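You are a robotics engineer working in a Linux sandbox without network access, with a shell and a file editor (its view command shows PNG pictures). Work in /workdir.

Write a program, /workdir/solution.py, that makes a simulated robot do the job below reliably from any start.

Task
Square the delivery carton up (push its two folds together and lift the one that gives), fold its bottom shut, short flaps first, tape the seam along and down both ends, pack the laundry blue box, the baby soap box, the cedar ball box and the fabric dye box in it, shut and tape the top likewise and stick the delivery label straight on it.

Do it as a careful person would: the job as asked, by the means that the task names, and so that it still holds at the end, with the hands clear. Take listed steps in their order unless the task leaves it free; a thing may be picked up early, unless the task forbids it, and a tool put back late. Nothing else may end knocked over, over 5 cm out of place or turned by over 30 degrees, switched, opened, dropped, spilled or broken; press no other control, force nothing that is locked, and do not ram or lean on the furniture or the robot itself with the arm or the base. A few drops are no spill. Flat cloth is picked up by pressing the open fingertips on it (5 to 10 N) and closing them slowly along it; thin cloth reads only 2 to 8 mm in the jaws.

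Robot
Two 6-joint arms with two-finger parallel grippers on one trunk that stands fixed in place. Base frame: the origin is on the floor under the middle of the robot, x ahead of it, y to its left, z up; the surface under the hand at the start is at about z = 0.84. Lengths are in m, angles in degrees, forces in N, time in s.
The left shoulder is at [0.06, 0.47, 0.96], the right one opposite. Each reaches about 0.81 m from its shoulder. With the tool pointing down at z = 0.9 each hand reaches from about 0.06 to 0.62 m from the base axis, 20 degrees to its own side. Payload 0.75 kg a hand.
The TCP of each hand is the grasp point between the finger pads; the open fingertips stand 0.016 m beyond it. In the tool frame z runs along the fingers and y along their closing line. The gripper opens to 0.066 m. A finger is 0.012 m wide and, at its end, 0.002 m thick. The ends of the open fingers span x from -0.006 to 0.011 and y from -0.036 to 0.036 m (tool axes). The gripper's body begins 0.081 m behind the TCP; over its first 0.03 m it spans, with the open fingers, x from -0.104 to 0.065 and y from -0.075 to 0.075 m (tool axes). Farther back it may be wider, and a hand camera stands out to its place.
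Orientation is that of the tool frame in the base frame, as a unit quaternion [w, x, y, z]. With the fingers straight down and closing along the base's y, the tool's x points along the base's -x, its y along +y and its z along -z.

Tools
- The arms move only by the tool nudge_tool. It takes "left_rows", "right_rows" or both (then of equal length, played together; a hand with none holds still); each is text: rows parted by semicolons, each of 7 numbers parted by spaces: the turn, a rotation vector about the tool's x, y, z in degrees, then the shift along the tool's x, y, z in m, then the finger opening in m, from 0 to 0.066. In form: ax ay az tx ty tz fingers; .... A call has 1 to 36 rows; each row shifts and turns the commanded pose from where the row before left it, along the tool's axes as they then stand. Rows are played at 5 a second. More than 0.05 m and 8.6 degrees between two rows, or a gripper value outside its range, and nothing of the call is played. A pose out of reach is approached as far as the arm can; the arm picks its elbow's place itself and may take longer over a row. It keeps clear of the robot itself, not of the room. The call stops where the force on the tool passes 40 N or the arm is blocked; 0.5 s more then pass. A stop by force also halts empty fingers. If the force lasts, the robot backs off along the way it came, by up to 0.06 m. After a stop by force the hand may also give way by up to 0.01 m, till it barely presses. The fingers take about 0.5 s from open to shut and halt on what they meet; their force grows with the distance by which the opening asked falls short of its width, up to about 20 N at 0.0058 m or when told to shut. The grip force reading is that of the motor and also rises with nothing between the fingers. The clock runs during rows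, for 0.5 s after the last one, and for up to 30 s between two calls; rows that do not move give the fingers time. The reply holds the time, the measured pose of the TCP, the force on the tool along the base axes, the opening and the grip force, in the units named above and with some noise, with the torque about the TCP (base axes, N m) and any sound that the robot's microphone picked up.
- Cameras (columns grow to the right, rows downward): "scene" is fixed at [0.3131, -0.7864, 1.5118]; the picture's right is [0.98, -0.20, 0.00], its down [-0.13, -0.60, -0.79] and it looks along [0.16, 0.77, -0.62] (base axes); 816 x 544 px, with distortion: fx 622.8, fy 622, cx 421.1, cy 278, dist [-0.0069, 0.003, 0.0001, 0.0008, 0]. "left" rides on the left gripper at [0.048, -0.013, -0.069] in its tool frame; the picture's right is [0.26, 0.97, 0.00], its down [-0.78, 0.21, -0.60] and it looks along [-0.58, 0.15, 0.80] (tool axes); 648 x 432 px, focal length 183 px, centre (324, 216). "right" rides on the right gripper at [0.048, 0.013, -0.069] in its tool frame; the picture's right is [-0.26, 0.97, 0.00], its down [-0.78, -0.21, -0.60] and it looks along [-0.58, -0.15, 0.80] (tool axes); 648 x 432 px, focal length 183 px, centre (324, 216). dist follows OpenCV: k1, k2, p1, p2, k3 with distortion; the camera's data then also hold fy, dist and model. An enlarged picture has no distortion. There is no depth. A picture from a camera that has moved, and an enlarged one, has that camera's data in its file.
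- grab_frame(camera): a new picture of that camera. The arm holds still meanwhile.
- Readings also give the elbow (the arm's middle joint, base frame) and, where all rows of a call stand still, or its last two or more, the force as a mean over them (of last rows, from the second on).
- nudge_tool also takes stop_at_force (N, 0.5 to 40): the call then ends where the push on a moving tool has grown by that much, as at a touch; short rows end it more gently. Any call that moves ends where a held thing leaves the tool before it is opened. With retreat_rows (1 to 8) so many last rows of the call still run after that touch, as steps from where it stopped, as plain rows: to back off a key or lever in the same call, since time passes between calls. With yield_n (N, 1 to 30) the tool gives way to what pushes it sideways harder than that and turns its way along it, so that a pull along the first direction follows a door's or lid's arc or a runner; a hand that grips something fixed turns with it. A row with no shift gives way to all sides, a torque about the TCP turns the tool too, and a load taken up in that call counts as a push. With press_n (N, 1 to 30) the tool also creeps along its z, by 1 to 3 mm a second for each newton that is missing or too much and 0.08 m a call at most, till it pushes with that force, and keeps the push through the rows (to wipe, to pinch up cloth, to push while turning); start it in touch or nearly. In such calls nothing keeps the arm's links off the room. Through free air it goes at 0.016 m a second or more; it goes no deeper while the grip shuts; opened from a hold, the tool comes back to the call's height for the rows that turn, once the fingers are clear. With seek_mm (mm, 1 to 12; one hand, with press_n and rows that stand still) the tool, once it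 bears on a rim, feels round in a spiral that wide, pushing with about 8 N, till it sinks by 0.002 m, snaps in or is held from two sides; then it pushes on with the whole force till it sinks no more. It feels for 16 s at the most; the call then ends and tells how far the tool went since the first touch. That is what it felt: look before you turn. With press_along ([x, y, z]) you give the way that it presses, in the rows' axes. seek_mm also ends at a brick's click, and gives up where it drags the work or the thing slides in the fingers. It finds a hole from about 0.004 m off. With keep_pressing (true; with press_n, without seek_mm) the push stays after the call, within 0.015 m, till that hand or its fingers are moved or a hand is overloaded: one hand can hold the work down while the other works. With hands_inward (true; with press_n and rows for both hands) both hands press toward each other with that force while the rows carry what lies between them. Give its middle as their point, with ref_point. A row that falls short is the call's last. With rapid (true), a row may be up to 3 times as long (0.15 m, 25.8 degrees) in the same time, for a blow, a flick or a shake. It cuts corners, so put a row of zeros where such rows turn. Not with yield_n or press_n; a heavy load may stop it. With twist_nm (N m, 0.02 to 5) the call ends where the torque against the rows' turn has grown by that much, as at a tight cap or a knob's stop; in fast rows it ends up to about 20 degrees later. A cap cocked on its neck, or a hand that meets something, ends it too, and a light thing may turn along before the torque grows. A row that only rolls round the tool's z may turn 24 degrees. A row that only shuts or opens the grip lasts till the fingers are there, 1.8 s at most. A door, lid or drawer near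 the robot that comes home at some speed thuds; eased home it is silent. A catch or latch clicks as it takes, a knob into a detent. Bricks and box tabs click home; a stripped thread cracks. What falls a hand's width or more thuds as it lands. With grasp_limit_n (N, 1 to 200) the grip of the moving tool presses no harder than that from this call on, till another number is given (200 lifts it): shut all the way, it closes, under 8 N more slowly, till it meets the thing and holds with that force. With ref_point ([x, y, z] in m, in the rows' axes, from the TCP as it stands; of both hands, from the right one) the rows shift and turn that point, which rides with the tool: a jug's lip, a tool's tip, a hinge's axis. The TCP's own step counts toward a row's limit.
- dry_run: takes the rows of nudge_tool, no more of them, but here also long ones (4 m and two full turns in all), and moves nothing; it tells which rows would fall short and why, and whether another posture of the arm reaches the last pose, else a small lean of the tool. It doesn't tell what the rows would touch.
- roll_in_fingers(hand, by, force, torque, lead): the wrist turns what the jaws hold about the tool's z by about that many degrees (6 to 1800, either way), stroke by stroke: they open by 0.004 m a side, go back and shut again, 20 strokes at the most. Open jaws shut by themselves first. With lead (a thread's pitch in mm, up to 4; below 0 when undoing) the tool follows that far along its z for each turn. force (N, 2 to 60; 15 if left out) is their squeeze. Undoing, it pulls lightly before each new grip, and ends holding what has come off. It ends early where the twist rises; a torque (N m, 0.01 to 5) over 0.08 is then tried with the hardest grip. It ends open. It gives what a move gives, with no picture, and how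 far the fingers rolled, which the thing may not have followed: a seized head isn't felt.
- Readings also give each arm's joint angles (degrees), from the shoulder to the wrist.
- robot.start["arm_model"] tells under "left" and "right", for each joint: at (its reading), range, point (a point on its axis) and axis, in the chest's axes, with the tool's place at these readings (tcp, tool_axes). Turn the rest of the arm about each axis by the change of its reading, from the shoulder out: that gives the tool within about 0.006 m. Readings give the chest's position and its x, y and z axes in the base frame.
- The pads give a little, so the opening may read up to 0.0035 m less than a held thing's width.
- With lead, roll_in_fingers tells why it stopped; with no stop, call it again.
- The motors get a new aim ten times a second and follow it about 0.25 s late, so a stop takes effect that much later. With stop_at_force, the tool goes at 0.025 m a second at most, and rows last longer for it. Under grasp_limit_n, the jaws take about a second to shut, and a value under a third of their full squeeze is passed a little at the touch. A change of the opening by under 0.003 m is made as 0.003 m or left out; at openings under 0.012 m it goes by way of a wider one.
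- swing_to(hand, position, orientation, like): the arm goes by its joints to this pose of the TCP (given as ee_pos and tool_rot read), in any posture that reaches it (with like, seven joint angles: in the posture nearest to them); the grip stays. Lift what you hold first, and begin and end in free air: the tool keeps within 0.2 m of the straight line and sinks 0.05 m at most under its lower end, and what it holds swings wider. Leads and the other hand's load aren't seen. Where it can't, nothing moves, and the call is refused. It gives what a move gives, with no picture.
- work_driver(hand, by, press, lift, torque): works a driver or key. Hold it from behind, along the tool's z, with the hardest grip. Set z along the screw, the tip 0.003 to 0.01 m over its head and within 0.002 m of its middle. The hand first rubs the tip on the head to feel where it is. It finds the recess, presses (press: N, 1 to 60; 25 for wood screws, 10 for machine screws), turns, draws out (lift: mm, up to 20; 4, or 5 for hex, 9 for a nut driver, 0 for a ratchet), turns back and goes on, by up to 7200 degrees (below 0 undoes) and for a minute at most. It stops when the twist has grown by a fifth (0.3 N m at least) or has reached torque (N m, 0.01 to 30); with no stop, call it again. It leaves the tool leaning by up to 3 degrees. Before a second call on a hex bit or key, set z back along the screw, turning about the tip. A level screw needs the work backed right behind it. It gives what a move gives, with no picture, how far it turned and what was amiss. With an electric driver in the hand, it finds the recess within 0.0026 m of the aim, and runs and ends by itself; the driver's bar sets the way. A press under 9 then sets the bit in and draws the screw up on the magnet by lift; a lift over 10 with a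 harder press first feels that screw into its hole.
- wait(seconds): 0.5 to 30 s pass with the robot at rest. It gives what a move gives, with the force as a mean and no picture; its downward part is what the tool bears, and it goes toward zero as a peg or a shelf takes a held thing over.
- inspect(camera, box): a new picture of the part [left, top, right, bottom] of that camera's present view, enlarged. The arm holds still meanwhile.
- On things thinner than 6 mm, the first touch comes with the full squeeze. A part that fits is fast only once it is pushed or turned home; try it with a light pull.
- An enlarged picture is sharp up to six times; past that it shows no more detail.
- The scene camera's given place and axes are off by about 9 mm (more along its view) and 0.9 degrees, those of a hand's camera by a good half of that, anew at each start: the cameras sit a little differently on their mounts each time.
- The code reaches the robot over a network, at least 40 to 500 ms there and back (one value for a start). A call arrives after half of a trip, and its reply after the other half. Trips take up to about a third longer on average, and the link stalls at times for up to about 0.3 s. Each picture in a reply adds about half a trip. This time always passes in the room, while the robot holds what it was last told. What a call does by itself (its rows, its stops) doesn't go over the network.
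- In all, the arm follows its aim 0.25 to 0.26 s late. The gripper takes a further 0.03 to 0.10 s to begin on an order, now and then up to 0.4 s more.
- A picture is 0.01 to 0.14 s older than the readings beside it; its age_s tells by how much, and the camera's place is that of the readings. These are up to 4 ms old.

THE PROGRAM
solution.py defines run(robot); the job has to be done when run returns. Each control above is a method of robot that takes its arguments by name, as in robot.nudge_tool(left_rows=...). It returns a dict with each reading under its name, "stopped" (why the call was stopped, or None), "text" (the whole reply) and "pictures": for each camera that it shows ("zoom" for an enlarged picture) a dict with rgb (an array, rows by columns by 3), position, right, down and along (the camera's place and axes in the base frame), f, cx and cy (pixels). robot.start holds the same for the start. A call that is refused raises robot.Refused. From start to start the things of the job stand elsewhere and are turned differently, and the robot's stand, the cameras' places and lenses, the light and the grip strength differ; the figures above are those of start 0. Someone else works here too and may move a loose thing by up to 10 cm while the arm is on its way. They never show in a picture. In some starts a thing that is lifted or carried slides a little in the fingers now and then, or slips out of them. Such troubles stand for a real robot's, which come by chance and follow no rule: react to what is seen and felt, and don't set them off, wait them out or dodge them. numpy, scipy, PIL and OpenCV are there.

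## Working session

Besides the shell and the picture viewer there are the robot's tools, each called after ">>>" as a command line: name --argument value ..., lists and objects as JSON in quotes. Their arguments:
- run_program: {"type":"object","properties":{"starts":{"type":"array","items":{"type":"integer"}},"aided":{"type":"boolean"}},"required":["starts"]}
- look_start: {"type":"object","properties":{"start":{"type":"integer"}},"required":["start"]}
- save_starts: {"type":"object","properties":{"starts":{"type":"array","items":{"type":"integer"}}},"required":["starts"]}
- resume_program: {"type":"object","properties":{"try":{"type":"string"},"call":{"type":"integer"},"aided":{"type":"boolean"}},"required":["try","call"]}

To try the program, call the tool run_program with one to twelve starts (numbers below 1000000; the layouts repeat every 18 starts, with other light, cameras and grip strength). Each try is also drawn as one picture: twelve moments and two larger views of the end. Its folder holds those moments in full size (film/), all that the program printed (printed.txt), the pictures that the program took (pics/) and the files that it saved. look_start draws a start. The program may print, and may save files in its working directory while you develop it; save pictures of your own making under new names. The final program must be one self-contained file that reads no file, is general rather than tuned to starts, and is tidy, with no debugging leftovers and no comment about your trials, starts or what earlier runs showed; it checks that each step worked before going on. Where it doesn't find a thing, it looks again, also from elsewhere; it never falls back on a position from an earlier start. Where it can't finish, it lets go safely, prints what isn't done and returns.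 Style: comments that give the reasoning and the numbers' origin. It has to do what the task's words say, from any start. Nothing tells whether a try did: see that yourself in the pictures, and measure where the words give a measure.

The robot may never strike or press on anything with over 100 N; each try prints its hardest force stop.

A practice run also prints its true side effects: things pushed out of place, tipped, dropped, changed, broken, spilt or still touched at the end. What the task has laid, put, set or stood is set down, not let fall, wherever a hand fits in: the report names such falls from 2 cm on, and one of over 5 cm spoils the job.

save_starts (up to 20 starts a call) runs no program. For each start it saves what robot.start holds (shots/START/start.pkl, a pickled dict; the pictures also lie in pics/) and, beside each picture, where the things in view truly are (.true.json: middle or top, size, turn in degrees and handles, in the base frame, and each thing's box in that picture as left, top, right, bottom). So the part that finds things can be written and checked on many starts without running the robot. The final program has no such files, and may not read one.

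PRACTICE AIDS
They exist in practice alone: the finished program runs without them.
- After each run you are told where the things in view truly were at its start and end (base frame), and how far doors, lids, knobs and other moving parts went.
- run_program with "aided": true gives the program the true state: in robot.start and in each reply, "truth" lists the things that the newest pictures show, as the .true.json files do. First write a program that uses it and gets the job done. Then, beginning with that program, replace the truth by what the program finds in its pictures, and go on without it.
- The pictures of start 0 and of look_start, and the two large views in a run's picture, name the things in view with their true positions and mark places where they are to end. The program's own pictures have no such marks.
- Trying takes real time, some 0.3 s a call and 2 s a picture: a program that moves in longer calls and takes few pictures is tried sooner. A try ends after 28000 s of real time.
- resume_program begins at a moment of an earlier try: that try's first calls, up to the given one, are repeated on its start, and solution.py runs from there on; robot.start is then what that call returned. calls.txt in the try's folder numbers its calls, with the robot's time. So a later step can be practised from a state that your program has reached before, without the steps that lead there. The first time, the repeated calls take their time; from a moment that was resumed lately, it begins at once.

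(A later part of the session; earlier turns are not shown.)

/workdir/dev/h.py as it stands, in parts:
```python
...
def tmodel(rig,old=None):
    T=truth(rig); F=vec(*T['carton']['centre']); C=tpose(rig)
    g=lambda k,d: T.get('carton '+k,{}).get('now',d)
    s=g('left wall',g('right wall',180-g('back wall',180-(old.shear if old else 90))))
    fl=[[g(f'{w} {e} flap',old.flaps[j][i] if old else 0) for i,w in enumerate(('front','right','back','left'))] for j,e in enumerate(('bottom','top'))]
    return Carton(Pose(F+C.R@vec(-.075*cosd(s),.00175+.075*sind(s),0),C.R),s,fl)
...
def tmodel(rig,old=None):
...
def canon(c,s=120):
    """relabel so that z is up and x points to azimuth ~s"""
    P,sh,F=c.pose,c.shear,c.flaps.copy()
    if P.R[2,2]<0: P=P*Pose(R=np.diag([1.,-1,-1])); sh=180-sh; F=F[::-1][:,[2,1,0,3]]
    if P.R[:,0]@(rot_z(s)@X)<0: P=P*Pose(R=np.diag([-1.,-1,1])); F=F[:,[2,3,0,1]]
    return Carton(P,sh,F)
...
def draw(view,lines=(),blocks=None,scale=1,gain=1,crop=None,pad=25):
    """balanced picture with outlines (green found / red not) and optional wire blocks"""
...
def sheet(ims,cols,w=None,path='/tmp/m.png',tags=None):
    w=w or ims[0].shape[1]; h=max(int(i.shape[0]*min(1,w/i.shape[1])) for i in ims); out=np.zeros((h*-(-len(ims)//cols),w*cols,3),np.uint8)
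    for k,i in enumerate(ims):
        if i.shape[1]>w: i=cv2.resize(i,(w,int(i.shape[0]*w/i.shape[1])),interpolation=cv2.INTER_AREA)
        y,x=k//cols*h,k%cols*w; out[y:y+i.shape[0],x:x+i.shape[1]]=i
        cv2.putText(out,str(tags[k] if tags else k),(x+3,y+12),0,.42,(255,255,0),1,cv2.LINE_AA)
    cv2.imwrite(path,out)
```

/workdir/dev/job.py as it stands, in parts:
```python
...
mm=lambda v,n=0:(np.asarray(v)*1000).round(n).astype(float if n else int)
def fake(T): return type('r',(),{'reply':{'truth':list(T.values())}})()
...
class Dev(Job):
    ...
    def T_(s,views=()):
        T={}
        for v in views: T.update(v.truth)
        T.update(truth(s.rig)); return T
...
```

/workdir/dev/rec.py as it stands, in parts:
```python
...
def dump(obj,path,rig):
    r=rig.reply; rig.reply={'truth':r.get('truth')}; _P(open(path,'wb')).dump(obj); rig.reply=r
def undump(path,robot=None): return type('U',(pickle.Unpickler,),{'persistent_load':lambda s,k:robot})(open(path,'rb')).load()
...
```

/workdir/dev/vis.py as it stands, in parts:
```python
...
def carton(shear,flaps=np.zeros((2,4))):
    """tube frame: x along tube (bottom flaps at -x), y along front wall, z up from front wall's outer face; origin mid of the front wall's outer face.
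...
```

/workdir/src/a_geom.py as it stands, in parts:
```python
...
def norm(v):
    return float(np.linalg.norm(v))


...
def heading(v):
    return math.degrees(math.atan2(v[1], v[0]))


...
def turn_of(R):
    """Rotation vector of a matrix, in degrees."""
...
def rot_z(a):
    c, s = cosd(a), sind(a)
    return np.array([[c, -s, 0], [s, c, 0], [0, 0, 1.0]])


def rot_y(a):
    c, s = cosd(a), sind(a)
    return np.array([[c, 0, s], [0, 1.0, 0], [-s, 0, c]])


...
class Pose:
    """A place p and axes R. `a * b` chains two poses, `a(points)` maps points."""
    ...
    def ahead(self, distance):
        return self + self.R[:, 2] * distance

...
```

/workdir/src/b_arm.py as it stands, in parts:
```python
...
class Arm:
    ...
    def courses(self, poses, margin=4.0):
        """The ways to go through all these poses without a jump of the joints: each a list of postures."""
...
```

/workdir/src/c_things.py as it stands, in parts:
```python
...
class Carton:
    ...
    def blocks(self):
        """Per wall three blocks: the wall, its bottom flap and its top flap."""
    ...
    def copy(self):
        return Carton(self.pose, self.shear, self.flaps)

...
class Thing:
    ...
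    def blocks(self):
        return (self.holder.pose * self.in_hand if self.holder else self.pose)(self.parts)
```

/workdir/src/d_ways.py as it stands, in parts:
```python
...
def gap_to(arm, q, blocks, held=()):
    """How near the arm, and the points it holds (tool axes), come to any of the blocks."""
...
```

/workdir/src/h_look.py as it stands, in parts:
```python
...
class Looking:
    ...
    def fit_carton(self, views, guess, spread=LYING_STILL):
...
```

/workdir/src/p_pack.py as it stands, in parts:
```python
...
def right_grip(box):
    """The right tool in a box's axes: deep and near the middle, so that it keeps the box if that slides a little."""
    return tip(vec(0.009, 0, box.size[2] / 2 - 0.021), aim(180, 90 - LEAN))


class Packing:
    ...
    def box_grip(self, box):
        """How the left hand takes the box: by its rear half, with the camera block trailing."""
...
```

View /tmp/m.png

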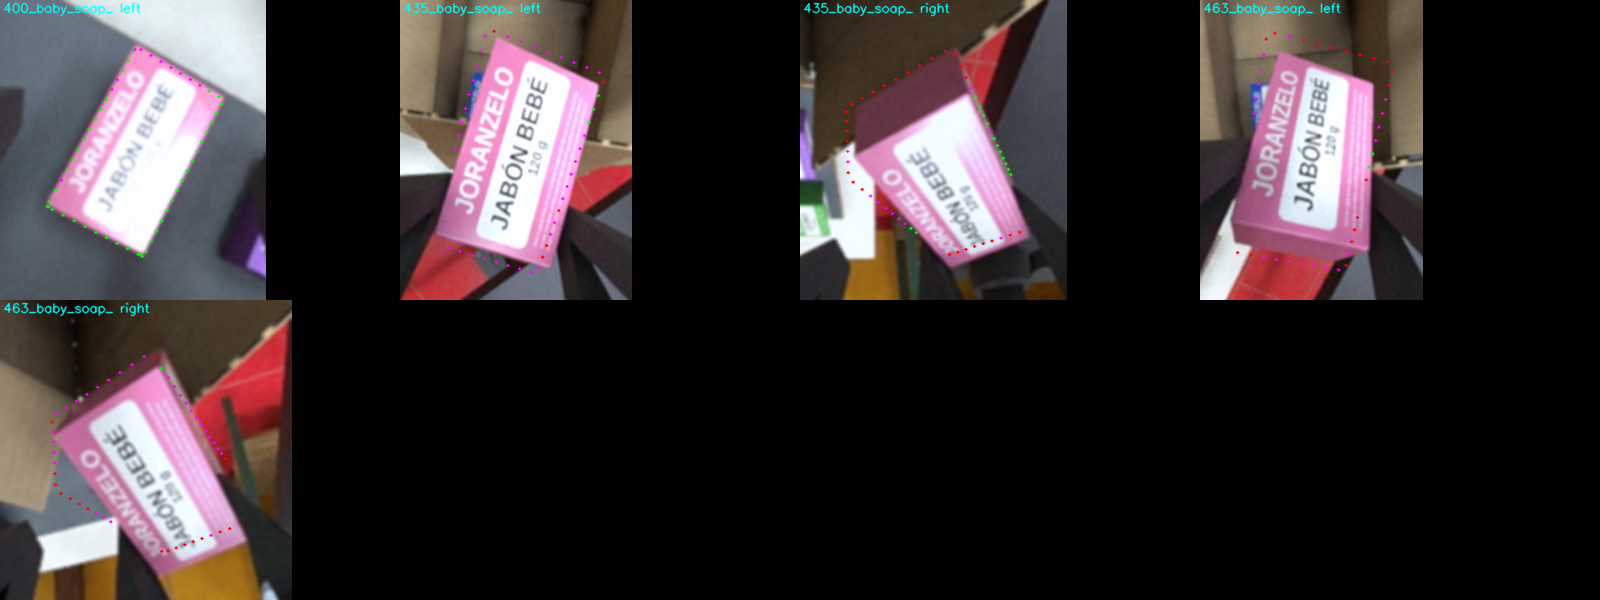

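```bash
cd /workdir; python3 dev/tr.py 109_start2 439 462; python3 dev/tr.py 109_start2 484 500 | cut -c1-100;  python3 dev/tr.py 109_start2 515 524 | cut -c1-100
```

```text
439 dC 0 0 1 / 0.2 -0.0 -0.1 sh88 -40 1 -35 1 | L 155 -6 101 | R 114 10 127 op 46 66
440 dC 1 1 1 / 0.2 0.0 -0.7 sh88 -40 1 -35 0 | L 156 -6 100 | R 125 2 109 op 46 65
441 dC 20 30 16 / 1.3 8.4 -18.2 sh88 -39 1 -34 -5 | L 119 1 101 | R 94 11 98 op 46 0
442 dC 18 25 16 / -0.7 8.9 -14.0 sh88 -39 1 -34 -5 | L 119 -1 102 | R 96 2 96 op 46 66
443 dC 18 24 16 / -0.4 9.0 -13.8 sh88 -39 1 -34 -5 | L 118 0 102 | R 96 2 96 op 46 66
444 dC 18 24 16 / -0.5 8.8 -13.7 sh88 -39 1 -34 -5 | L 118 0 102 | R 53 3 191 op 46 66
445 dC 12 23 0 / 0.1 0.1 -12.7 sh88 -39 1 -34 -1 | L 169 11 199 | R 94 11 197 op 46 66
446 dC 12 23 0 / 0.1 -0.0 -12.7 sh88 -39 1 -34 -1 | L 170 12 200 | R -47 139 165 op 46 66
447 dC 12 23 0 / 0.1 -0.0 -12.7 sh88 -39 1 -34 -1 | L 170 12 200 | R -47 139 165 op 46 66
448 dC 12 23 0 / 0.1 -0.0 -12.7 sh88 -39 1 -34 -1 | L 170 12 200 | R -47 139 165 op 46 66
450 dC 0 1 0 / 0.1 0.0 -0.2 sh88 -39 1 -34 -1 | L 147 -151 367 | R -47 139 164 op 46 66
451 dC 0 1 0 / 0.1 0.0 -0.2 sh88 -39 1 -34 -1 | L 216 -71 614 | R -47 140 163 op 46 66
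454 dC 0 1 0 / 0.1 0.0 -0.2 sh88 -39 1 -34 -1 | L 107 -18 528 | R -47 140 163 op 46 66
456 dC 0 1 0 / 0.1 0.0 -0.2 sh88 -39 1 -34 -1 | L 47 10 407 | R -47 140 163 op 46 66
457 dC 0 1 0 / 0.1 0.0 -0.2 sh88 -39 1 -34 -1 | L 35 18 321 | R -47 140 163 op 46 66
458 dC 0 1 1 / -0.2 0.2 -0.3 sh88 -39 1 -34 -1 | L 110 -12 103 | R -48 139 163 op 46 66
459 dC 1 1 1 / -0.4 0.3 -0.4 sh88 -39 1 -34 -2 | L 112 -12 102 | R -49 137 164 op 46 66
460 dC 1 1 0 / 0.0 0.1 -0.7 sh88 -39 1 -34 -1 | L 112 -10 104 | R -49 139 163 op 46 66
461 dC 1 1 0 / 0.0 0.1 -0.7 sh88 -39 1 -34 -1 | L 112 -11 106 | R 64 24 149 op 46 66
462 dC 1 1 0 / 0.0 0.1 -0.7 sh88 -39 1 -34 -1 | L 112 -11 106 | R 64 24 149 op 46 66
484 dC 1 1 0 / 0.0 0.1 -0.7 sh88 -39 1 -34 -1 | L 112 -11 108 | R 76 15 130 op 46 66
485 dC 1 1 0 / 0.0 0.1 -0.7 sh88 -39 1 -34 -1 | L 112 -12 109 | R 92 4 102 op 46 66
486 dC 4 6 1 / -0.4 0.4 -3.2 sh88 -39 1 -34 -3 | L 108 -18 110 | R 91 5 99 op 46 0
487 dC 5 8 2 / -1.7 1.1 -3.4 sh88 -39 1 -34 -3 | L 105 -16 110 | R 86 -2 99 op 46 66
488 dC 5 8 2 / -1.7 1.0 -3.4 sh88 -39 1 -34 -3 | L 106 -16 111 | R 87 -2 98 op 46 66
489 dC 5 7 2 / -1.3 0.8 -3.4 sh88 -39 1 -34 -3 | L 106 -15 111 | R 62 12 198 op 46 66
490 dC 8 13 0 / 0.0 0.0 -8.0 sh88 -39 1 -34 -1 | L 132 -12 213 | R 61 17 200 op 46 66
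491 dC 8 13 0 / 0.0 -0.0 -8.0 sh88 -39 1 -34 -1 | L 132 -12 213 | R -71 140 165 op 46 66
492 dC 8 13 0 / 0.0 -0.0 -8.0 sh88 -39 1 -34 -1 | L 132 -12 213 | R -71 140 165 op 46 66
493 dC 8 13 0 / 0.0 -0.0 -8.0 sh88 -39 1 -34 -1 | L 132 -12 213 | R -71 140 165 op 46 66
494 dC 17 43 0 / -4.1 1.3 -21.7 sh88 -39 1 -34 -3 | L 105 -25 102 | R -121 43 168 op 46 66
495 dC 18 42 0 / -4.1 1.1 -21.2 sh88 -39 1 -34 -3 | L 108 -26 106 | R -121 45 168 op 46 66
496 dC 17 40 0 / -2.6 0.8 -20.7 sh88 -39 1 -34 -2 | L 107 -22 107 | R -120 54 166 op 46 66
497 dC 17 40 0 / -2.1 0.7 -20.7 sh88 -39 1 -34 -2 | L 106 -18 106 | R -120 56 166 op 46 66
498 dC 16 39 0 / -1.7 0.5 -20.7 sh88 -39 1 -34 -2 | L 106 -16 106 | R 51 -3 150 op 46 66
499 dC 16 39 0 / -1.4 0.4 -20.7 sh88 -39 1 -34 -2 | L 106 -15 106 | R 51 -2 150 op 46 66
500 dC 16 39 0 / -1.4 0.4 -20.7 sh88 -39 1 -34 -2 | L 106 -15 106 | R 51 -2 150 op 46 66
515 dC 18 42 0 / -1.5 0.4 -22.3 sh88 -39 1 -34 -2 | L 106 -17 108 | R -16 52 272 op 46 66
516 dC 18 42 0 / -1.5 0.4 -22.3 sh88 -39 1 -34 -2 | L 106 -17 108 | R -16 52 272 op 46 66
517 dC 18 42 0 / -1.5 0.4 -22.3 sh88 -39 1 -34 -2 | L 105 -17 109 | R 63 -7 132 op 46 66
518 dC 18 42 0 / -1.5 0.4 -22.3 sh88 -39 1 -34 -2 | L 105 -17 109 | R 83 -10 103 op 46 66
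519 dC 18 42 0 / -1.5 0.4 -22.3 sh88 -39 1 -34 -2 | L 106 -20 110 | R 84 -8 99 op 46 0
520 dC 18 42 0 / -1.5 0.4 -22.3 sh88 -39 1 -34 -2 | L 105 -18 110 | R 83 -9 99 op 46 66
521 dC 18 42 0 / -1.5 0.4 -22.3 sh88 -39 1 -34 -2 | L 105 -18 110 | R 83 -8 97 op 46 66
522 dC 18 42 0 / -1.5 0.4 -22.3 sh88 -39 1 -34 -2 | L 105 -18 110 | R 55 -6 199 op 46 66
523 dC 34 78 -35 / -46.6 10.5 -23.4 sh88 -38 1 -34 -1 | L 130 -250 119 | R 55 -237 116 op 46 66
524 dC 34 78 -35 / -46.6 10.4 -23.6 sh88 -38 1 -34 -1 | L 131 -250 119 | R -125 -169 137 op 46 66
```

View /workdir/runs/109_start2/film.png

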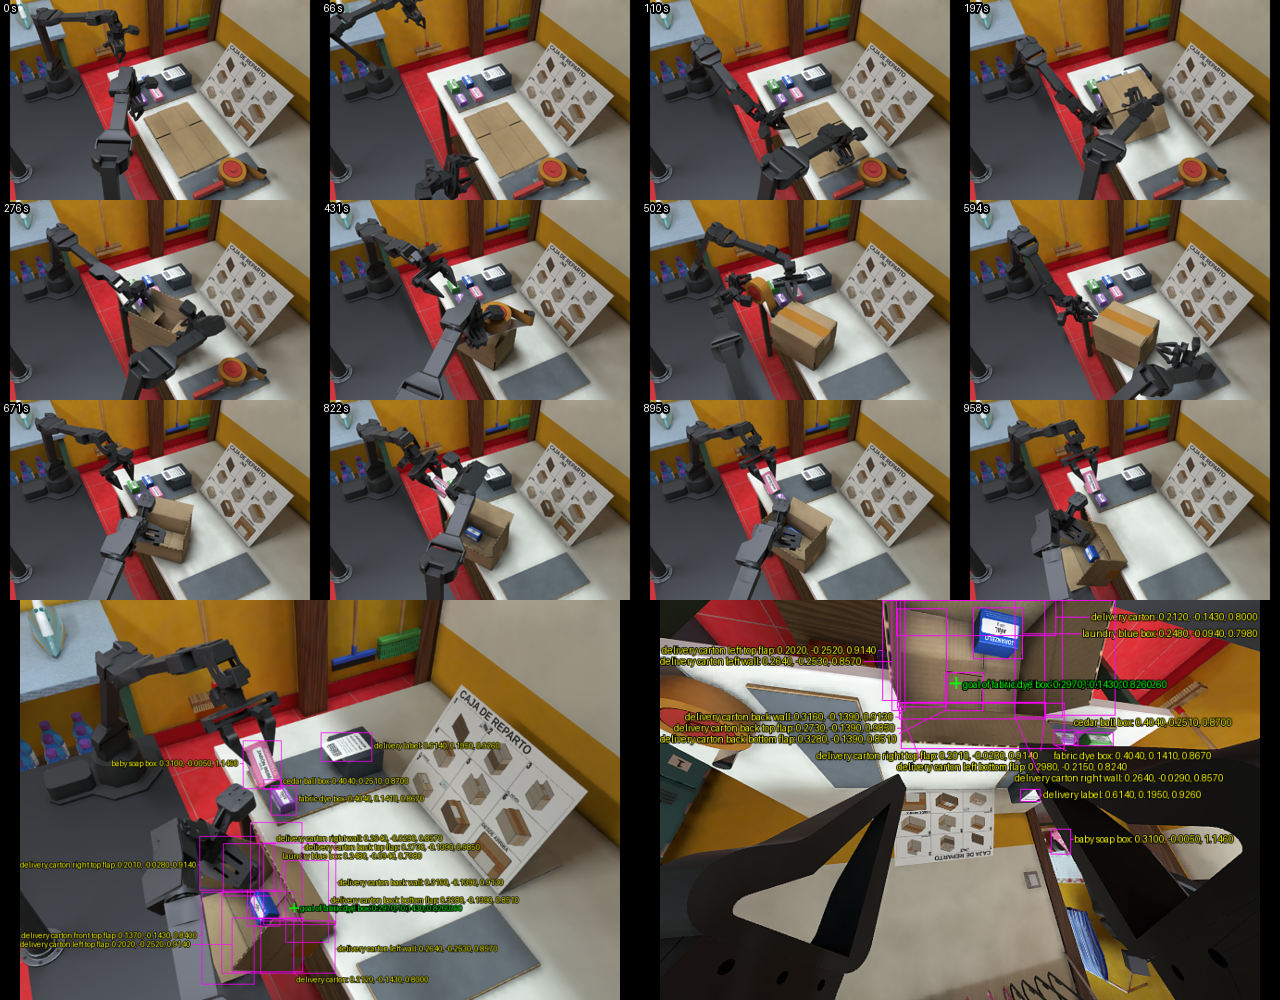

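```bash
cd /workdir; cat > /tmp/ho.py <<'E'
import sys; sys.path.insert(0,'/workdir/dev')
from job import *
res={}
for run in ('109_start2','109_start4','109_start5','109_start17'):
    j=undump(f'/workdir/runs/{run}/before_pack1.pkl'); L,R=j.left,j.right; c=j.carton
    print(run,'carton',mm(c.pose.p),round(c.seam),'edge',round(j.table_edge,3))
    for box in j.boxes:
        pose,like=j.box_grip(box); ih=pose.inv()*box.pose
        print('  ',box.name[:5],like.round(),'dip %.0f head %.0f box y in tool'%(math.degrees(-math.asin(pose.R[2,2])),heading(pose.R[:,2])),ih.R[:,1].round(2))
    box=j.boxes[1]; ih=tip(vec(-0.014,0,box.size[2]/2-0.021),aim(0,50,180)).inv(); blocks=j.blocks()
    for along,across,up,head,pitch in itertools.product((0,.03,.06,.09,.12),(-.04,0,.04),(.055,.08),range(-100,1,10),(-20,-10,0,10,20)):
        place=Pose(c.pose((along,across,HINGE[1]+FLAP+up)),rot_z(head)@rot_y(pitch))
        ways={L:[place*ih.inv()],R:[(place*right_grip(box)).ahead(-b) for b in (0,.06)]}
        st=[max(map(a.stretch,w)) for a,w in ways.items()]
        if max(st)>REACH: continue
        cs=[[k for k in a.courses(w) if abs(k[0][4])>15 and gap_to(a,k[0],blocks)>.03] for a,w in ways.items()]
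        if all(cs): res.setdefault((along,across,up,head,pitch),{})[run]=(round(st[0],3),round(st[1],3),[k[0].round().astype(int).tolist() for k in cs[0]],[k[0].round().astype(int).tolist() for k in cs[1]])
pickle.dump(res,open('/tmp/ho.pkl','wb'))
for run in ('109_start2','109_start4','109_start5','109_start17'):
    o=[(k,v[run]) for k,v in res.items() if run in v]; same=[(k,v) for k,v in o if any(q[4]>0 and q[5]<0 for q in v[2])]
    print(run,len(o),len(same))
    for k,v in sorted(same,key=lambda kv:(kv[0][0]+abs(kv[0][1])/2,max(kv[1][:2])))[:4]: print('   ',k,v)
    for k,v in sorted(o,key=lambda kv:(kv[0][0]+abs(kv[0][1])/2,max(kv[1][:2])))[:2]: print('  any ',k,v)
E
time python3 /tmp/ho.py
```

```text
109_start2 carton [ 388 -134  892] 135 edge 0.321
   laund [ -9.  22.  91. -44.  68. -81.] dip 50 head -91 box y in tool [ 0. -1.  0.]
   baby  [-24.  27.  80. -37.  62. -99.] dip 55 head -91 box y in tool [ 0. -1. -0.]
   cedar [-47.  35.  69.  27. 106.  44.] dip 50 head 89 box y in tool [ 0. -1. -0.]
   fabri [-29.  14. 102. 141. -53.  82.] dip 55 head -91 box y in tool [ 0. -1.  0.]
109_start4 carton [ 439 -169  892] 134 edge 0.373
   laund [-19.  34.  70. -41.  67. -95.] dip 50 head -91 box y in tool [ 0. -1.  0.]
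   baby  [ -34.   38.   62.  -28.   53. -117.] dip 53 head -72 box y in tool [ 0.03 -0.98  0.19]
   cedar [-23.  19.  95. -45.  58. -90.] dip 50 head -91 box y in tool [ 0. -1. -0.]
   fabri [ -37.   30.   76.  -34.   57. -112.] dip 55 head -90 box y in tool [ 0. -1. -0.]
109_start5 carton [ 338 -120  892] 134 edge 0.271
   laund [ -9.  11. 107. -45.  63. -77.] dip 50 head -91 box y in tool [ 0. -1. -0.]
   baby  [-27.  17.  97. 142. -56.  83.] dip 55 head -90 box y in tool [ 0. -1.  0.]
   cedar [-52.  26.  84.  24. 103.  37.] dip 50 head 90 box y in tool [ 0. -1. -0.]
   fabri [-33.   4. 115. 139. -48.  81.] dip 55 head -90 box y in tool [ 0. -1.  0.]
109_start17 carton [ 334 -120  892] 135 edge 0.268
   laund [-18.  13. 104. -46.  58. -85.] dip 50 head -90 box y in tool [ 0. -1. -0.]
   baby  [ -34.   22.   89.  -36.   54. -106.] dip 55 head -90 box y in tool [ 0. -1. -0.]
   cedar [-23.  -0. 122. -48.  52. -84.] dip 50 head -90 box y in tool [ 0. -1. -0.]
   fabri [-41.  10. 107. 142. -45.  72.] dip 55 head -90 box y in tool [ 0. -1.  0.]
109_start2 37 32
    (0.06, 0.04, 0.055, -90, -10) (0.542, 0.538, [[-58, 26, 64, -33, 49, -135], [-58, 26, 64, 147, -49, 45]], [[49, 7, 78, 8, 86, -41], [49, 7, 78, -172, -86, 139]])
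    (0.06, 0.04, 0.055, -80, -10) (0.53, 0.544, [[-61, 23, 69, -22, 42, -151], [-61, 23, 69, 158, -42, 29]], [[48, 8, 76, 10, 88, -52]])
    (0.09, 0, 0.055, -90, 0) (0.542, 0.533, [[-55, 23, 64, -25, 61, -140], [-55, 23, 64, 155, -61, 40]], [[49, 10, 77, 15, 77, -42], [49, 10, 77, -165, -77, 138]])
    (0.09, 0, 0.055, -80, 0) (0.531, 0.543, [[-58, 20, 69, -17, 55, -153], [-58, 20, 69, 163, -55, 27]], [[48, 12, 73, 18, 81, -53], [48, 12, 73, -162, -81, 127]])
  any  (0.06, 0.04, 0.055, -90, -10) (0.542, 0.538, [[-58, 26, 64, -33, 49, -135], [-58, 26, 64, 147, -49, 45]], [[49, 7, 78, 8, 86, -41], [49, 7, 78, -172, -86, 139]])
  any  (0.06, 0.04, 0.055, -80, -10) (0.53, 0.544, [[-61, 23, 69, -22, 42, -151], [-61, 23, 69, 158, -42, 29]], [[48, 8, 76, 10, 88, -52]])
109_start4 4 4
    (0.09, 0.04, 0.055, -80, -10) (0.553, 0.554, [[-59, 29, 60, -23, 46, -150], [-59, 29, 60, 157, -46, 30]], [[44, 11, 73, 10, 90, -56]])
    (0.12, 0, 0.055, -80, 0) (0.554, 0.554, [[-56, 26, 59, -18, 59, -152], [-56, 26, 59, 162, -59, 28]], [[44, 15, 70, 18, 84, -56], [44, 15, 70, -162, -84, 124]])
    (0.12, 0.04, 0.055, -90, -10) (0.539, 0.547, [[-56, 25, 66, -34, 50, -133], [-56, 25, 66, 146, -50, 47]], [[49, 9, 75, 8, 87, -41]])
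    (0.12, 0.04, 0.055, -80, -10) (0.527, 0.554, [[-60, 22, 71, -24, 42, -148], [-60, 22, 71, 156, -42, 32]], [[48, 11, 73, 10, 89, -52]])
  any  (0.09, 0.04, 0.055, -80, -10) (0.553, 0.554, [[-59, 29, 60, -23, 46, -150], [-59, 29, 60, 157, -46, 30]], [[44, 11, 73, 10, 90, -56]])
  any  (0.12, 0, 0.055, -80, 0) (0.554, 0.554, [[-56, 26, 59, -18, 59, -152], [-56, 26, 59, 162, -59, 28]], [[44, 15, 70, 18, 84, -56], [44, 15, 70, -162, -84, 124]])
109_start5 145 109
    (0, 0, 0.055, -90, -10) (0.553, 0.547, [[-56, 28, 60, -33, 52, -134], [-56, 28, 60, 147, -52, 46]], [[47, 9, 74, 8, 88, -43]])
    (0, 0, 0.055, -80, -10) (0.54, 0.554, [[-59, 25, 66, -24, 44, -149], [-59, 25, 66, 156, -44, 31]], [[46, 11, 72, 10, 90, -54]])
    (0, 0.04, 0.055, -80, -10) (0.549, 0.525, [[-64, 27, 62, -18, 43, -156], [-64, 27, 62, 162, -43, 24]], [[46, 2, 83, 10, 87, -54], [46, 2, 83, -170, -87, 126]])
    (0.03, 0, 0.055, -100, -10) (0.544, 0.544, [[-54, 26, 64, -41, 58, -121], [-54, 26, 64, 139, -58, 59]], [[52, 8, 75, 6, 86, -28]])
  any  (0, 0, 0.055, -90, -10) (0.553, 0.547, [[-56, 28, 60, -33, 52, -134], [-56, 28, 60, 147, -52, 46]], [[47, 9, 74, 8, 88, -43]])
  any  (0, 0, 0.055, -80, -10) (0.54, 0.554, [[-59, 25, 66, -24, 44, -149], [-59, 25, 66, 156, -44, 31]], [[46, 11, 72, 10, 90, -54]])
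109_start17 158 115
    (0, 0, 0.055, -90, -10) (0.551, 0.545, [[-56, 29, 60, -33, 52, -135], [-56, 29, 60, 147, -52, 45]], [[47, 9, 75, 8, 87, -42]])
    (0, 0, 0.055, -80, -10) (0.538, 0.552, [[-60, 26, 65, -23, 44, -150], [-60, 26, 65, 157, -44, 30]], [[47, 10, 73, 9, 89, -53]])
    (0, 0.04, 0.055, -80, -10) (0.548, 0.523, [[-64, 28, 61, -18, 44, -157], [-64, 28, 61, 162, -44, 23]], [[47, 2, 84, 9, 87, -53]])
    (0.03, 0, 0.055, -100, -10) (0.542, 0.542, [[-54, 27, 63, -40, 58, -122], [-54, 27, 63, 140, -58, 58]], [[53, 8, 76, 5, 85, -27]])
  any  (0, 0, 0.055, -90, -10) (0.551, 0.545, [[-56, 29, 60, -33, 52, -135], [-56, 29, 60, 147, -52, 45]], [[47, 9, 75, 8, 87, -42]])
  any  (0, 0, 0.055, -80, -10) (0.538, 0.552, [[-60, 26, 65, -23, 44, -150], [-60, 26, 65, 157, -44, 30]], [[47, 10, 73, 9, 89, -53]])
real	0m5.918s
user	0m5.328s
sys	0m0.105s
```

```bash
cd /workdir; cat > /tmp/tf.py <<'E'
import sys; sys.path.insert(0,'/workdir/dev')
from job import *
S=lambda v,n=0:' '.join('%.*f'%(n,x) for x in v)
for f in sorted(glob.glob('/workdir/runs/109_*/looks/*gun_held.pkl')):
    j,V,thing,pose,P=undump(f)[:5]
    if j.left.pose.p[2]>1.04 or norm(j.left.pose.p-j.carton.pose.p)>.16: continue
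    c=j.carton.copy(); c.flaps[TOP]=90
    t=canon(tmodel(fake(j.T_(V))),c.seam); d=c.pose.inv()*t.pose
    o=[f[18:37],'true',S(d.p*1000),'/',S(turn_of(d.R),1)]
    for views in (V,V[1:]):
        found,ag=j.fit_carton(views,c,vec(8,8,3,2,2,2)); e=t.pose.inv()*found.pose
        o+=['| %.2f'%ag,'R',S((e((-END,0,LID))-(-END,0,LID))*1000),'L',S((e((END,0,LID))-(END,0,LID))*1000)]
    print(*o)
E
python3 /tmp/tf.py; sed -n '/^class View/,$p' src/e_see.py
```

```text
start14/looks/200_t true 7 6 3 / -2.2 3.0 -0.2 | 0.77 R -3 0 -2 L -3 -0 -1 | 0.99 R 3 -4 -4 L 3 -4 -3
start14/looks/244_t true 117 129 -63 / -49.2 12.9 -27.0 | 0.02 R -24 -234 -155 L -52 -167 -71 | 0.03 R -24 -235 -154 L -52 -166 -70
start14/looks/259_t true 117 129 -64 / -49.2 12.9 -27.1 | 0.03 R -23 -235 -155 L -51 -167 -70 | 0.03 R -24 -235 -155 L -51 -167 -70
start17/looks/207_t true 1 -1 -0 / 0.1 -0.0 -0.7 | 0.88 R -2 0 -0 L -2 2 -1 | 0.93 R 1 -1 0 L 1 1 -0
start17/looks/243_t true -4 -6 0 / 0.2 0.0 2.4 | 0.85 R 1 0 -1 L 1 -1 -1 | 0.90 R 2 0 -1 L 2 -1 1
start17/looks/586_t true -0 1 1 / -0.1 -0.1 0.1 | 0.86 R -0 1 -0 L -0 2 -1 | 0.90 R 0 -2 0 L 0 -1 -2
start17/looks/622_t true 3 1 1 / -0.1 -0.1 -0.8 | 0.95 R -1 1 -0 L -1 1 -0 | 0.92 R -2 -1 -1 L -2 2 -1
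start2/looks/232_ta true 7 6 2 / -2.0 3.0 -0.5 | 0.86 R -1 -0 -1 L -1 1 -0 | 0.87 R -2 -1 -3 L -2 -0 -1
start2/looks/269_ta true -3 -2 -0 / 0.0 0.1 1.4 | 0.84 R -1 0 -1 L -1 0 0 | 0.86 R -1 -2 -2 L -1 -1 0
start2/looks/282_ta true -7 -5 0 / 0.1 0.2 3.3 | 0.86 R 0 0 -2 L 0 -1 -1 | 0.87 R -0 -1 -1 L -0 -2 -0
start4/looks/241_ta true 5 3 2 / -1.2 2.1 -0.0 | 0.85 R -2 1 -2 L -2 0 -0 | 0.90 R -0 -1 -4 L -0 -2 -3
start4/looks/277_ta true -2 -3 -0 / 0.0 -0.0 2.1 | 0.83 R 1 1 -1 L 1 -1 -2 | 0.83 R 1 1 -1 L 1 -1 -2
start5/looks/204_ta true 0 -0 -0 / 0.1 -0.0 -0.0 | 0.80 R -1 2 0 L -1 1 -1 | 0.98 R -1 1 0 L -1 -0 -0
start5/looks/242_ta true -3 -4 -0 / 0.2 0.1 1.6 | 0.94 R -1 2 1 L -1 1 -0 | 0.95 R -1 2 1 L -1 1 0
start5/looks/563_ta true 0 -1 1 / 0.0 -0.1 -0.2 | 0.97 R -1 3 -0 L -1 2 -1 | 1.00 R -2 1 -1 L -2 1 0
start5/looks/598_ta true 3 -1 1 / 0.1 -0.0 -0.4 | 0.97 R -1 2 0 L -1 1 0 | 0.97 R -1 1 -1 L -1 0 1
class View:
    """A picture, where its camera truly was, and what of the robot stood in its way."""

    def __init__(self, picture, rig, camera):
        self.camera, self.arm = camera, {arm.name: arm for arm in rig.arms}.get(camera)
        self.rig, self.states = rig, {arm: (arm.read, arm.opening) for arm in rig.arms}
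        self.told = Pose(picture['position'], np.column_stack([picture[key] for key in ('right', 'down', 'along')]))
        if self.arm:
            self.told = self.arm.forward(self.arm.read, self.arm.drawn).inv() * self.told
        self.focal = vec(picture['f'], picture.get('fy', picture['f']))
        self.centre, self.lens = vec(picture['cx'], picture['cy']) - 0.5, picture.get('dist')
        self.raw = cv2.GaussianBlur(picture['rgb'].astype(np.float32), (0, 0), 0.7)
        self.size = vec(*self.raw.shape[1::-1])
        self.update()

    def placed(self, mount, error=None, base=None):
        """The camera's pose, if it sits off by `mount`, its arm's readings lack `error` and the arm stands at `base`."""
        pose = nudged(mount, self.told.p) * self.told
        return self.arm.forward(self.states[self.arm][0] + error, base) * pose if self.arm else pose

    def update(self):
        """Work out colours, pose and hidden parts from the calibration as it now stands."""
        self.rgb = self.raw * np.float32(self.rig.tints[self.camera])
        self.pose = self.placed(self.arm.mount, self.arm.error) if self.arm else self.placed(self.rig.mount)
        self.hidden = np.concatenate([arm.solid(read + arm.error, opening)[-6 if arm is self.arm else 0:]
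                                      for arm, (read, opening) in self.states.items()])

    def pixels(self, points, pose=None):
        pose = pose or self.pose
        seen = (points - pose.p) @ pose.R
        flat = seen[..., :2] / np.maximum(seen[..., 2:], 1e-3)
        if self.lens is not None:
            (k1, k2, p1, p2, k3), r = self.lens, np.minimum((flat * flat).sum(-1, keepdims=True), 2)
            flat = flat * (1 + r * (k1 + r * (k2 + r * k3)) + 2 * (flat @ vec(p2, p1))[..., None]) + r * vec(p2, p1)
        return self.centre + self.focal * flat

    def inside(self, pixels):
        return ((pixels > 3) & (pixels < self.size - 4)).all(-1)

    def sees(self, points, blocks=()):
        hidden = np.concatenate([self.hidden, blocks]) if len(blocks) else self.hidden
        return self.inside(self.pixels(points)) & ~ray_hits(self.pose.p, points, hidden, 0.99)

    def sample(self, pixels, image=None):
        flat = pixels.reshape(-1, pixels.shape[-2], 2).astype(np.float32)
        values = cv2.remap(self.rgb if image is None else image, flat, None, cv2.INTER_LINEAR, borderMode=cv2.BORDER_REPLICATE)
        return values.reshape(pixels.shape[:-1] + values.shape[2:])


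class Outline:
    """Points along the outline of some blocks as a camera sees it, each with the way out of it in the picture."""

    def __init__(self, view, blocks, others=(), step=0.008):
        ends = np.array([(8 * i + a, 8 * i + b) for i in range(len(blocks)) for a, b in EDGES])
        corners = blocks.reshape(-1, 3)
        counts = (np.linalg.norm(corners[ends[:, 0]] - corners[ends[:, 1]], axis=1) / step + 0.3).astype(int)
        self.ends = np.repeat(ends, counts, 0)
        self.share = np.concatenate([(np.arange(n) + 0.5) / n for n in counts if n])[:, None]
        points, along = self.on(blocks), corners[self.ends[:, 1]] - corners[self.ends[:, 0]]
        eye = view.pose.p
        out = np.cross(along, points - eye)
        out /= np.linalg.norm(out, axis=1, keepdims=True) + 1e-12
        inward = ray_hits(eye, points + out * 0.0003, blocks)
        keep = inward != ray_hits(eye, points - out * 0.0003, blocks)
        out[inward] *= -1
        keep[keep] = ~ray_hits(eye, (points + out * 0.006)[keep], blocks)
        self.whole = keep.sum()
        for margin in (-0.003, 0.003):
            keep[keep] = view.sees((points + out * margin)[keep], others)
        self.view, self.ends, self.share, self.points, self.out = view, self.ends[keep], self.share[keep], points[keep], out[keep]
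        at = view.pixels(self.points)
        normal = (view.pixels(self.points + along[keep] * 0.001) - at)[:, ::-1] * (1, -1)
        normal /= np.linalg.norm(normal, axis=1, keepdims=True) + 1e-12
        across = ((view.pixels(self.points + self.out * 0.001) - at) * normal).sum(1)
        self.at, self.normal, self.scale = at, normal * np.sign(across)[:, None], np.abs(across) + 1e-3  # px a mm

    def on(self, blocks):
        corners = blocks.reshape(-1, 3)
        return corners[self.ends[:, 0]] * (1 - self.share) + corners[self.ends[:, 1]] * self.share

    def match(self, colours, reach):
        """Look up to `reach` mm across the outline for where the colour ends. Sets `edge` and `found`."""
        if not len(self.at):
            self.edge, self.found = self.at, np.zeros(0, bool)
            return self
        limit = np.clip(reach * self.scale, 2, 40)[:, None]
        steps = np.arange(-math.ceil(limit.max()) - 4, math.ceil(limit.max()) + 4.1, 0.5)
        line = self.at[:, None] + self.normal[:, None] * steps[:, None]
        rgb = sum(self.view.sample(line + (self.normal[:, ::-1] * (k, -k))[:, None]) for k in (-1.5, 0, 1.5)) / 3
        like = gaussian_filter1d(likeness(rgb, colours), 1.5, axis=1)
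        drop = like[:, 4:-12] - like[:, 12:-4]
        best = (drop * (1 - 0.3 * np.abs(steps[8:-8]) / limit) * (np.abs(steps[8:-8]) <= limit)).argmax(1)
        rows = np.arange(len(best))
        # The edge itself is where the colour is halfway between those on either side.
        near = rgb[rows[:, None], best[:, None] + np.arange(3, 14)]
        change = near[:, :2].mean(1) - near[:, -2:].mean(1)
        share = ((near - near[:, -2:].mean(1)[:, None]) * change[:, None]).sum(2) / ((change ** 2).sum(1)[:, None] + 1e-9)
        offset = steps[best + 8] - 2.75 + 0.5 * np.clip(share, 0, 1).sum(1)
        self.edge, self.found = self.at + self.normal * offset[:, None], drop[rows, best] > 0.4
        return self

    def misses(self, points, pose=None):
        """How many pixels the found edges lie outside these points."""
        return ((self.edge - self.view.pixels(points, pose)) * self.normal).sum(1)[self.found]


def solve(misses, values, spread, prior, tolerance, rounds=4):
    """Least squares that outliers pull little at. `misses` gives pixels; `spread` is how sure the prior is."""
    for _ in range(rounds):
        now = misses(values)
        slopes = np.array([(misses(values + step) - now) * 100 for step in np.diag(spread / 100)]).T
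        # Neighbouring points of an outline err alike, so each counts as if it were good to 1.5 px only.
        weight = 1 / (1 + (now / tolerance) ** 2) / max(1.5, tolerance) ** 2
        firmness = slopes.T * weight @ slopes + np.eye(len(values))
        values = values - spread * np.linalg.solve(firmness, slopes.T @ (weight * now) + (values - prior) / spread)
    return values, spread * np.sqrt(np.diag(np.linalg.inv(firmness)))


def fit(views, shape, prior, spread, colours, others=(), reaches=(14, 8, 4, 3), start=None, step=0.008):
    """Find the values for which the blocks `shape(values)` have the outline that the views show.

    Returns them, how sure each is, and the share of the visible outline that lies on an edge of the right colour."""
    count = len(prior)
    # Each camera may still be a little off: by 1 mm on a hand, and by 2.5 mm over the scene.
    spread = np.r_[spread, np.repeat([0.001 if view.arm else 0.0025 for view in views], 3)]
    prior = np.r_[prior, np.zeros(3 * len(views))]
    values = prior if start is None else np.r_[start, prior[count:]]
    for reach in reaches:
        blocks = shape(values[:count])
        outlines = [Outline(view, blocks, others, step).match(colours, reach) for view in views]

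        def misses(values):
            blocks = shape(values[:count])
            return np.concatenate([outline.misses(outline.on(blocks) + shift)
                                   for outline, shift in zip(outlines, values[count:].reshape(-1, 3))])

        values, doubt = solve(misses, values, spread, prior, max(0.6, reach / 6), 3)
    return values[:count], doubt[:count], (np.abs(misses(values)) < 1.3).sum() / max(sum(len(o.at) for o in outlines), 25)


def sweep_for(views, blocks, colours, reach, turns, others=(), step=0.008):
    """For each turn, the motion on the table that brings the blocks' outline best onto their colour; best first."""
    middle = blocks.mean((0, 1))
    line = np.arange(-round(reach / step), round(reach / step) + 1) * step
    shifts = np.array([(x, y, 0) for x in line for y in line])
    maps = [cv2.GaussianBlur(likeness(view.rgb, colours).astype(np.float32), (0, 0), 1.5) for view in views]
    found = []
    for angle in turns:
        motion, score = Pose().turned(angle * Z, middle), -0.1 * np.linalg.norm(shifts, axis=1)
        for view, image in zip(views, maps):
            outline = Outline(view, motion(blocks), others, step * 2)
            for side in (-1, 1) if len(outline.at) > 3 else ():
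                at = view.pixels(outline.points + side * outline.out * step * 0.8 + shifts[:, None])
                score = score - side * (view.sample(at, image) * view.inside(at)).sum(1) / outline.whole
        found.append((score.max(), motion + shifts[score.argmax()]))
    return [motion for _, motion in sorted(found, key=lambda pair: -pair[0])]


def spot(views, colours, corner, far_corner, height, size):
    """Where, at that height between two corners, a patch of about that size has most of the colours."""
    xs, ys = (np.arange(a, b, 0.008) for a, b in zip(corner, far_corner))
    points = np.array([(x, y, height) for x in xs for y in ys])
    total, count = 0, 1.0
    for view in views:
        seen = view.sees(points)
        total, count = total + seen * likeness(view.sample(view.pixels(points)), colours), count + seen
    score = cv2.blur((total / count).reshape(len(xs), len(ys)), (round(size / 0.008),) * 2)
    return points[score.argmax()]
```

```bash
cd /workdir; grep -h -E '^tape |^packed|== tape' runs/109_start{2,4,5,17}/log.txt | tr -d '\n' | sed 's/tape -1/\ntape -1/g; s/tape 0/\ntape 0/g; s/tape 1/\ntape 1/g; s/packed/\npacked/g; s/==/\n==/g' | cut -c1-150; cat > /tmp/tv.py <<'E'
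import sys; sys.path.insert(0,'/workdir/dev')
from job import *
o=[]
for f in sorted(glob.glob(f'/workdir/runs/{sys.argv[1]}*/looks/*_tape.pkl')):
    j,V,c=undump(f)[:3]
    for v in (V[0],V[-1]): o.append((draw(v,[],crop=c.blocks(),scale=400),f[18:35]+v.camera))
sheet([i for i,_ in o],4,400,tags=[t for _,t in o])
E
python3 /tmp/tv.py 109
```

```text
== tape call 192 t=455 made 191
tape -1 right 0.7 [24 24 23 21 20 20 20 20 18 19 19 17 16 17 16 17 15 16 15 16 16 15 13 14]
tape 0 scene 0.8 [53 52 51 51 50 51 67 62 56 42 43 47 56 11]
tape 1 left 0.8 [60 57 56 57 56 55 55 53 55 55 54 54 55 54 55 54 55 55 54 54 54 54 55 56]
packed laundry blue box 0.6377551020408163
== tape call 179 t=363 made 178
tape -1 right 0.6 [27 27 26 26 24 24 23 23 22 21 20 19 18 18 18 17 16 16 17 18 17 16 16 16]
tape 0 scene 0.9 [38 38 37 36 36 35 35 34 33 33 33 33 33 36]
tape 1 left 0.8 [58 57 55 55 56 55 56 56 55 54 55 55 55 56 55 56 55 55 57 56 55 54 54 55]
== tape call 163 t=334 made 162
tape -1 right 0.6 [28 27 27 25 25 24 24 23 23 23 21 21 20 20 21 21 19 18 18 19 18 17 17 18]
tape 0 scene 0.9 [48 47 46 46 45 44 44 44 43 43 44 3 -17 -12]
tape 1 left 0.8 [50 49 49 47 47 47 47 46 45 45 46 47 47 46 47 46 45 45 47 46 44 44 45 44]
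packed laundry blue box 0.6037414965986394
packed baby soap box 0.7880434782608696
packed cedar ball box 0.7063882063882064
packed fabric dye box 0.7196969696969697
== tape2 call 534 t=1028 made 531
tape -1 right 0.6 [14 13 13 13 13 13 12 12 12 12 11 11 11 12 12 11 12 12 11 11 12 12 11 11]
tape 0 scene 0.9 [44 42 41 41 39 39 39 38 39 40 38 -20 -11 -13]
tape 1 left 0.5 [64 63 61 61 60 61 60 60 60 60 60 61 60 60 61 61 60 60 60 61 61 60 60 61]
== tape call 166 t=369 made 165
tape -1 right 0.7 [32 34 34 33 32 30 29 28 29 29 29 29 27 28 26 24 23 24 24 22 23 24 24 23]
tape 0 right 0.5 [45 44 47 48 50 52 52 53 53 53 55 54 54 55]
tape 1 left 0.8 [49 47 46 45 45 44 44 43 45 46 42 41 41 42 42 41 43 42 42 42 42 41 42 42]
packed laundry blue box 0.6802721088435374
packed baby soap box 0.7608695652173912
packed cedar ball box 0.7371007371007372
packed fabric dye box 0.7007575757575758
== tape2 call 557 t=1145 made 553
tape -1 right 0.6 [20 18 18 18 17 17 17 16 16 16 16 15 15 14 15 14 14 14 15 14 13 13 14 13]
tape 0 right 0.6 [49 49 50 52 52 53 54 53 54 53 52 50 50 49]
tape 1 scene 0.7 [62 61 61 62 61 60 60 60 61 61 61 60 60 60 60 60 60 60 60 60 60 60 61 60]
```

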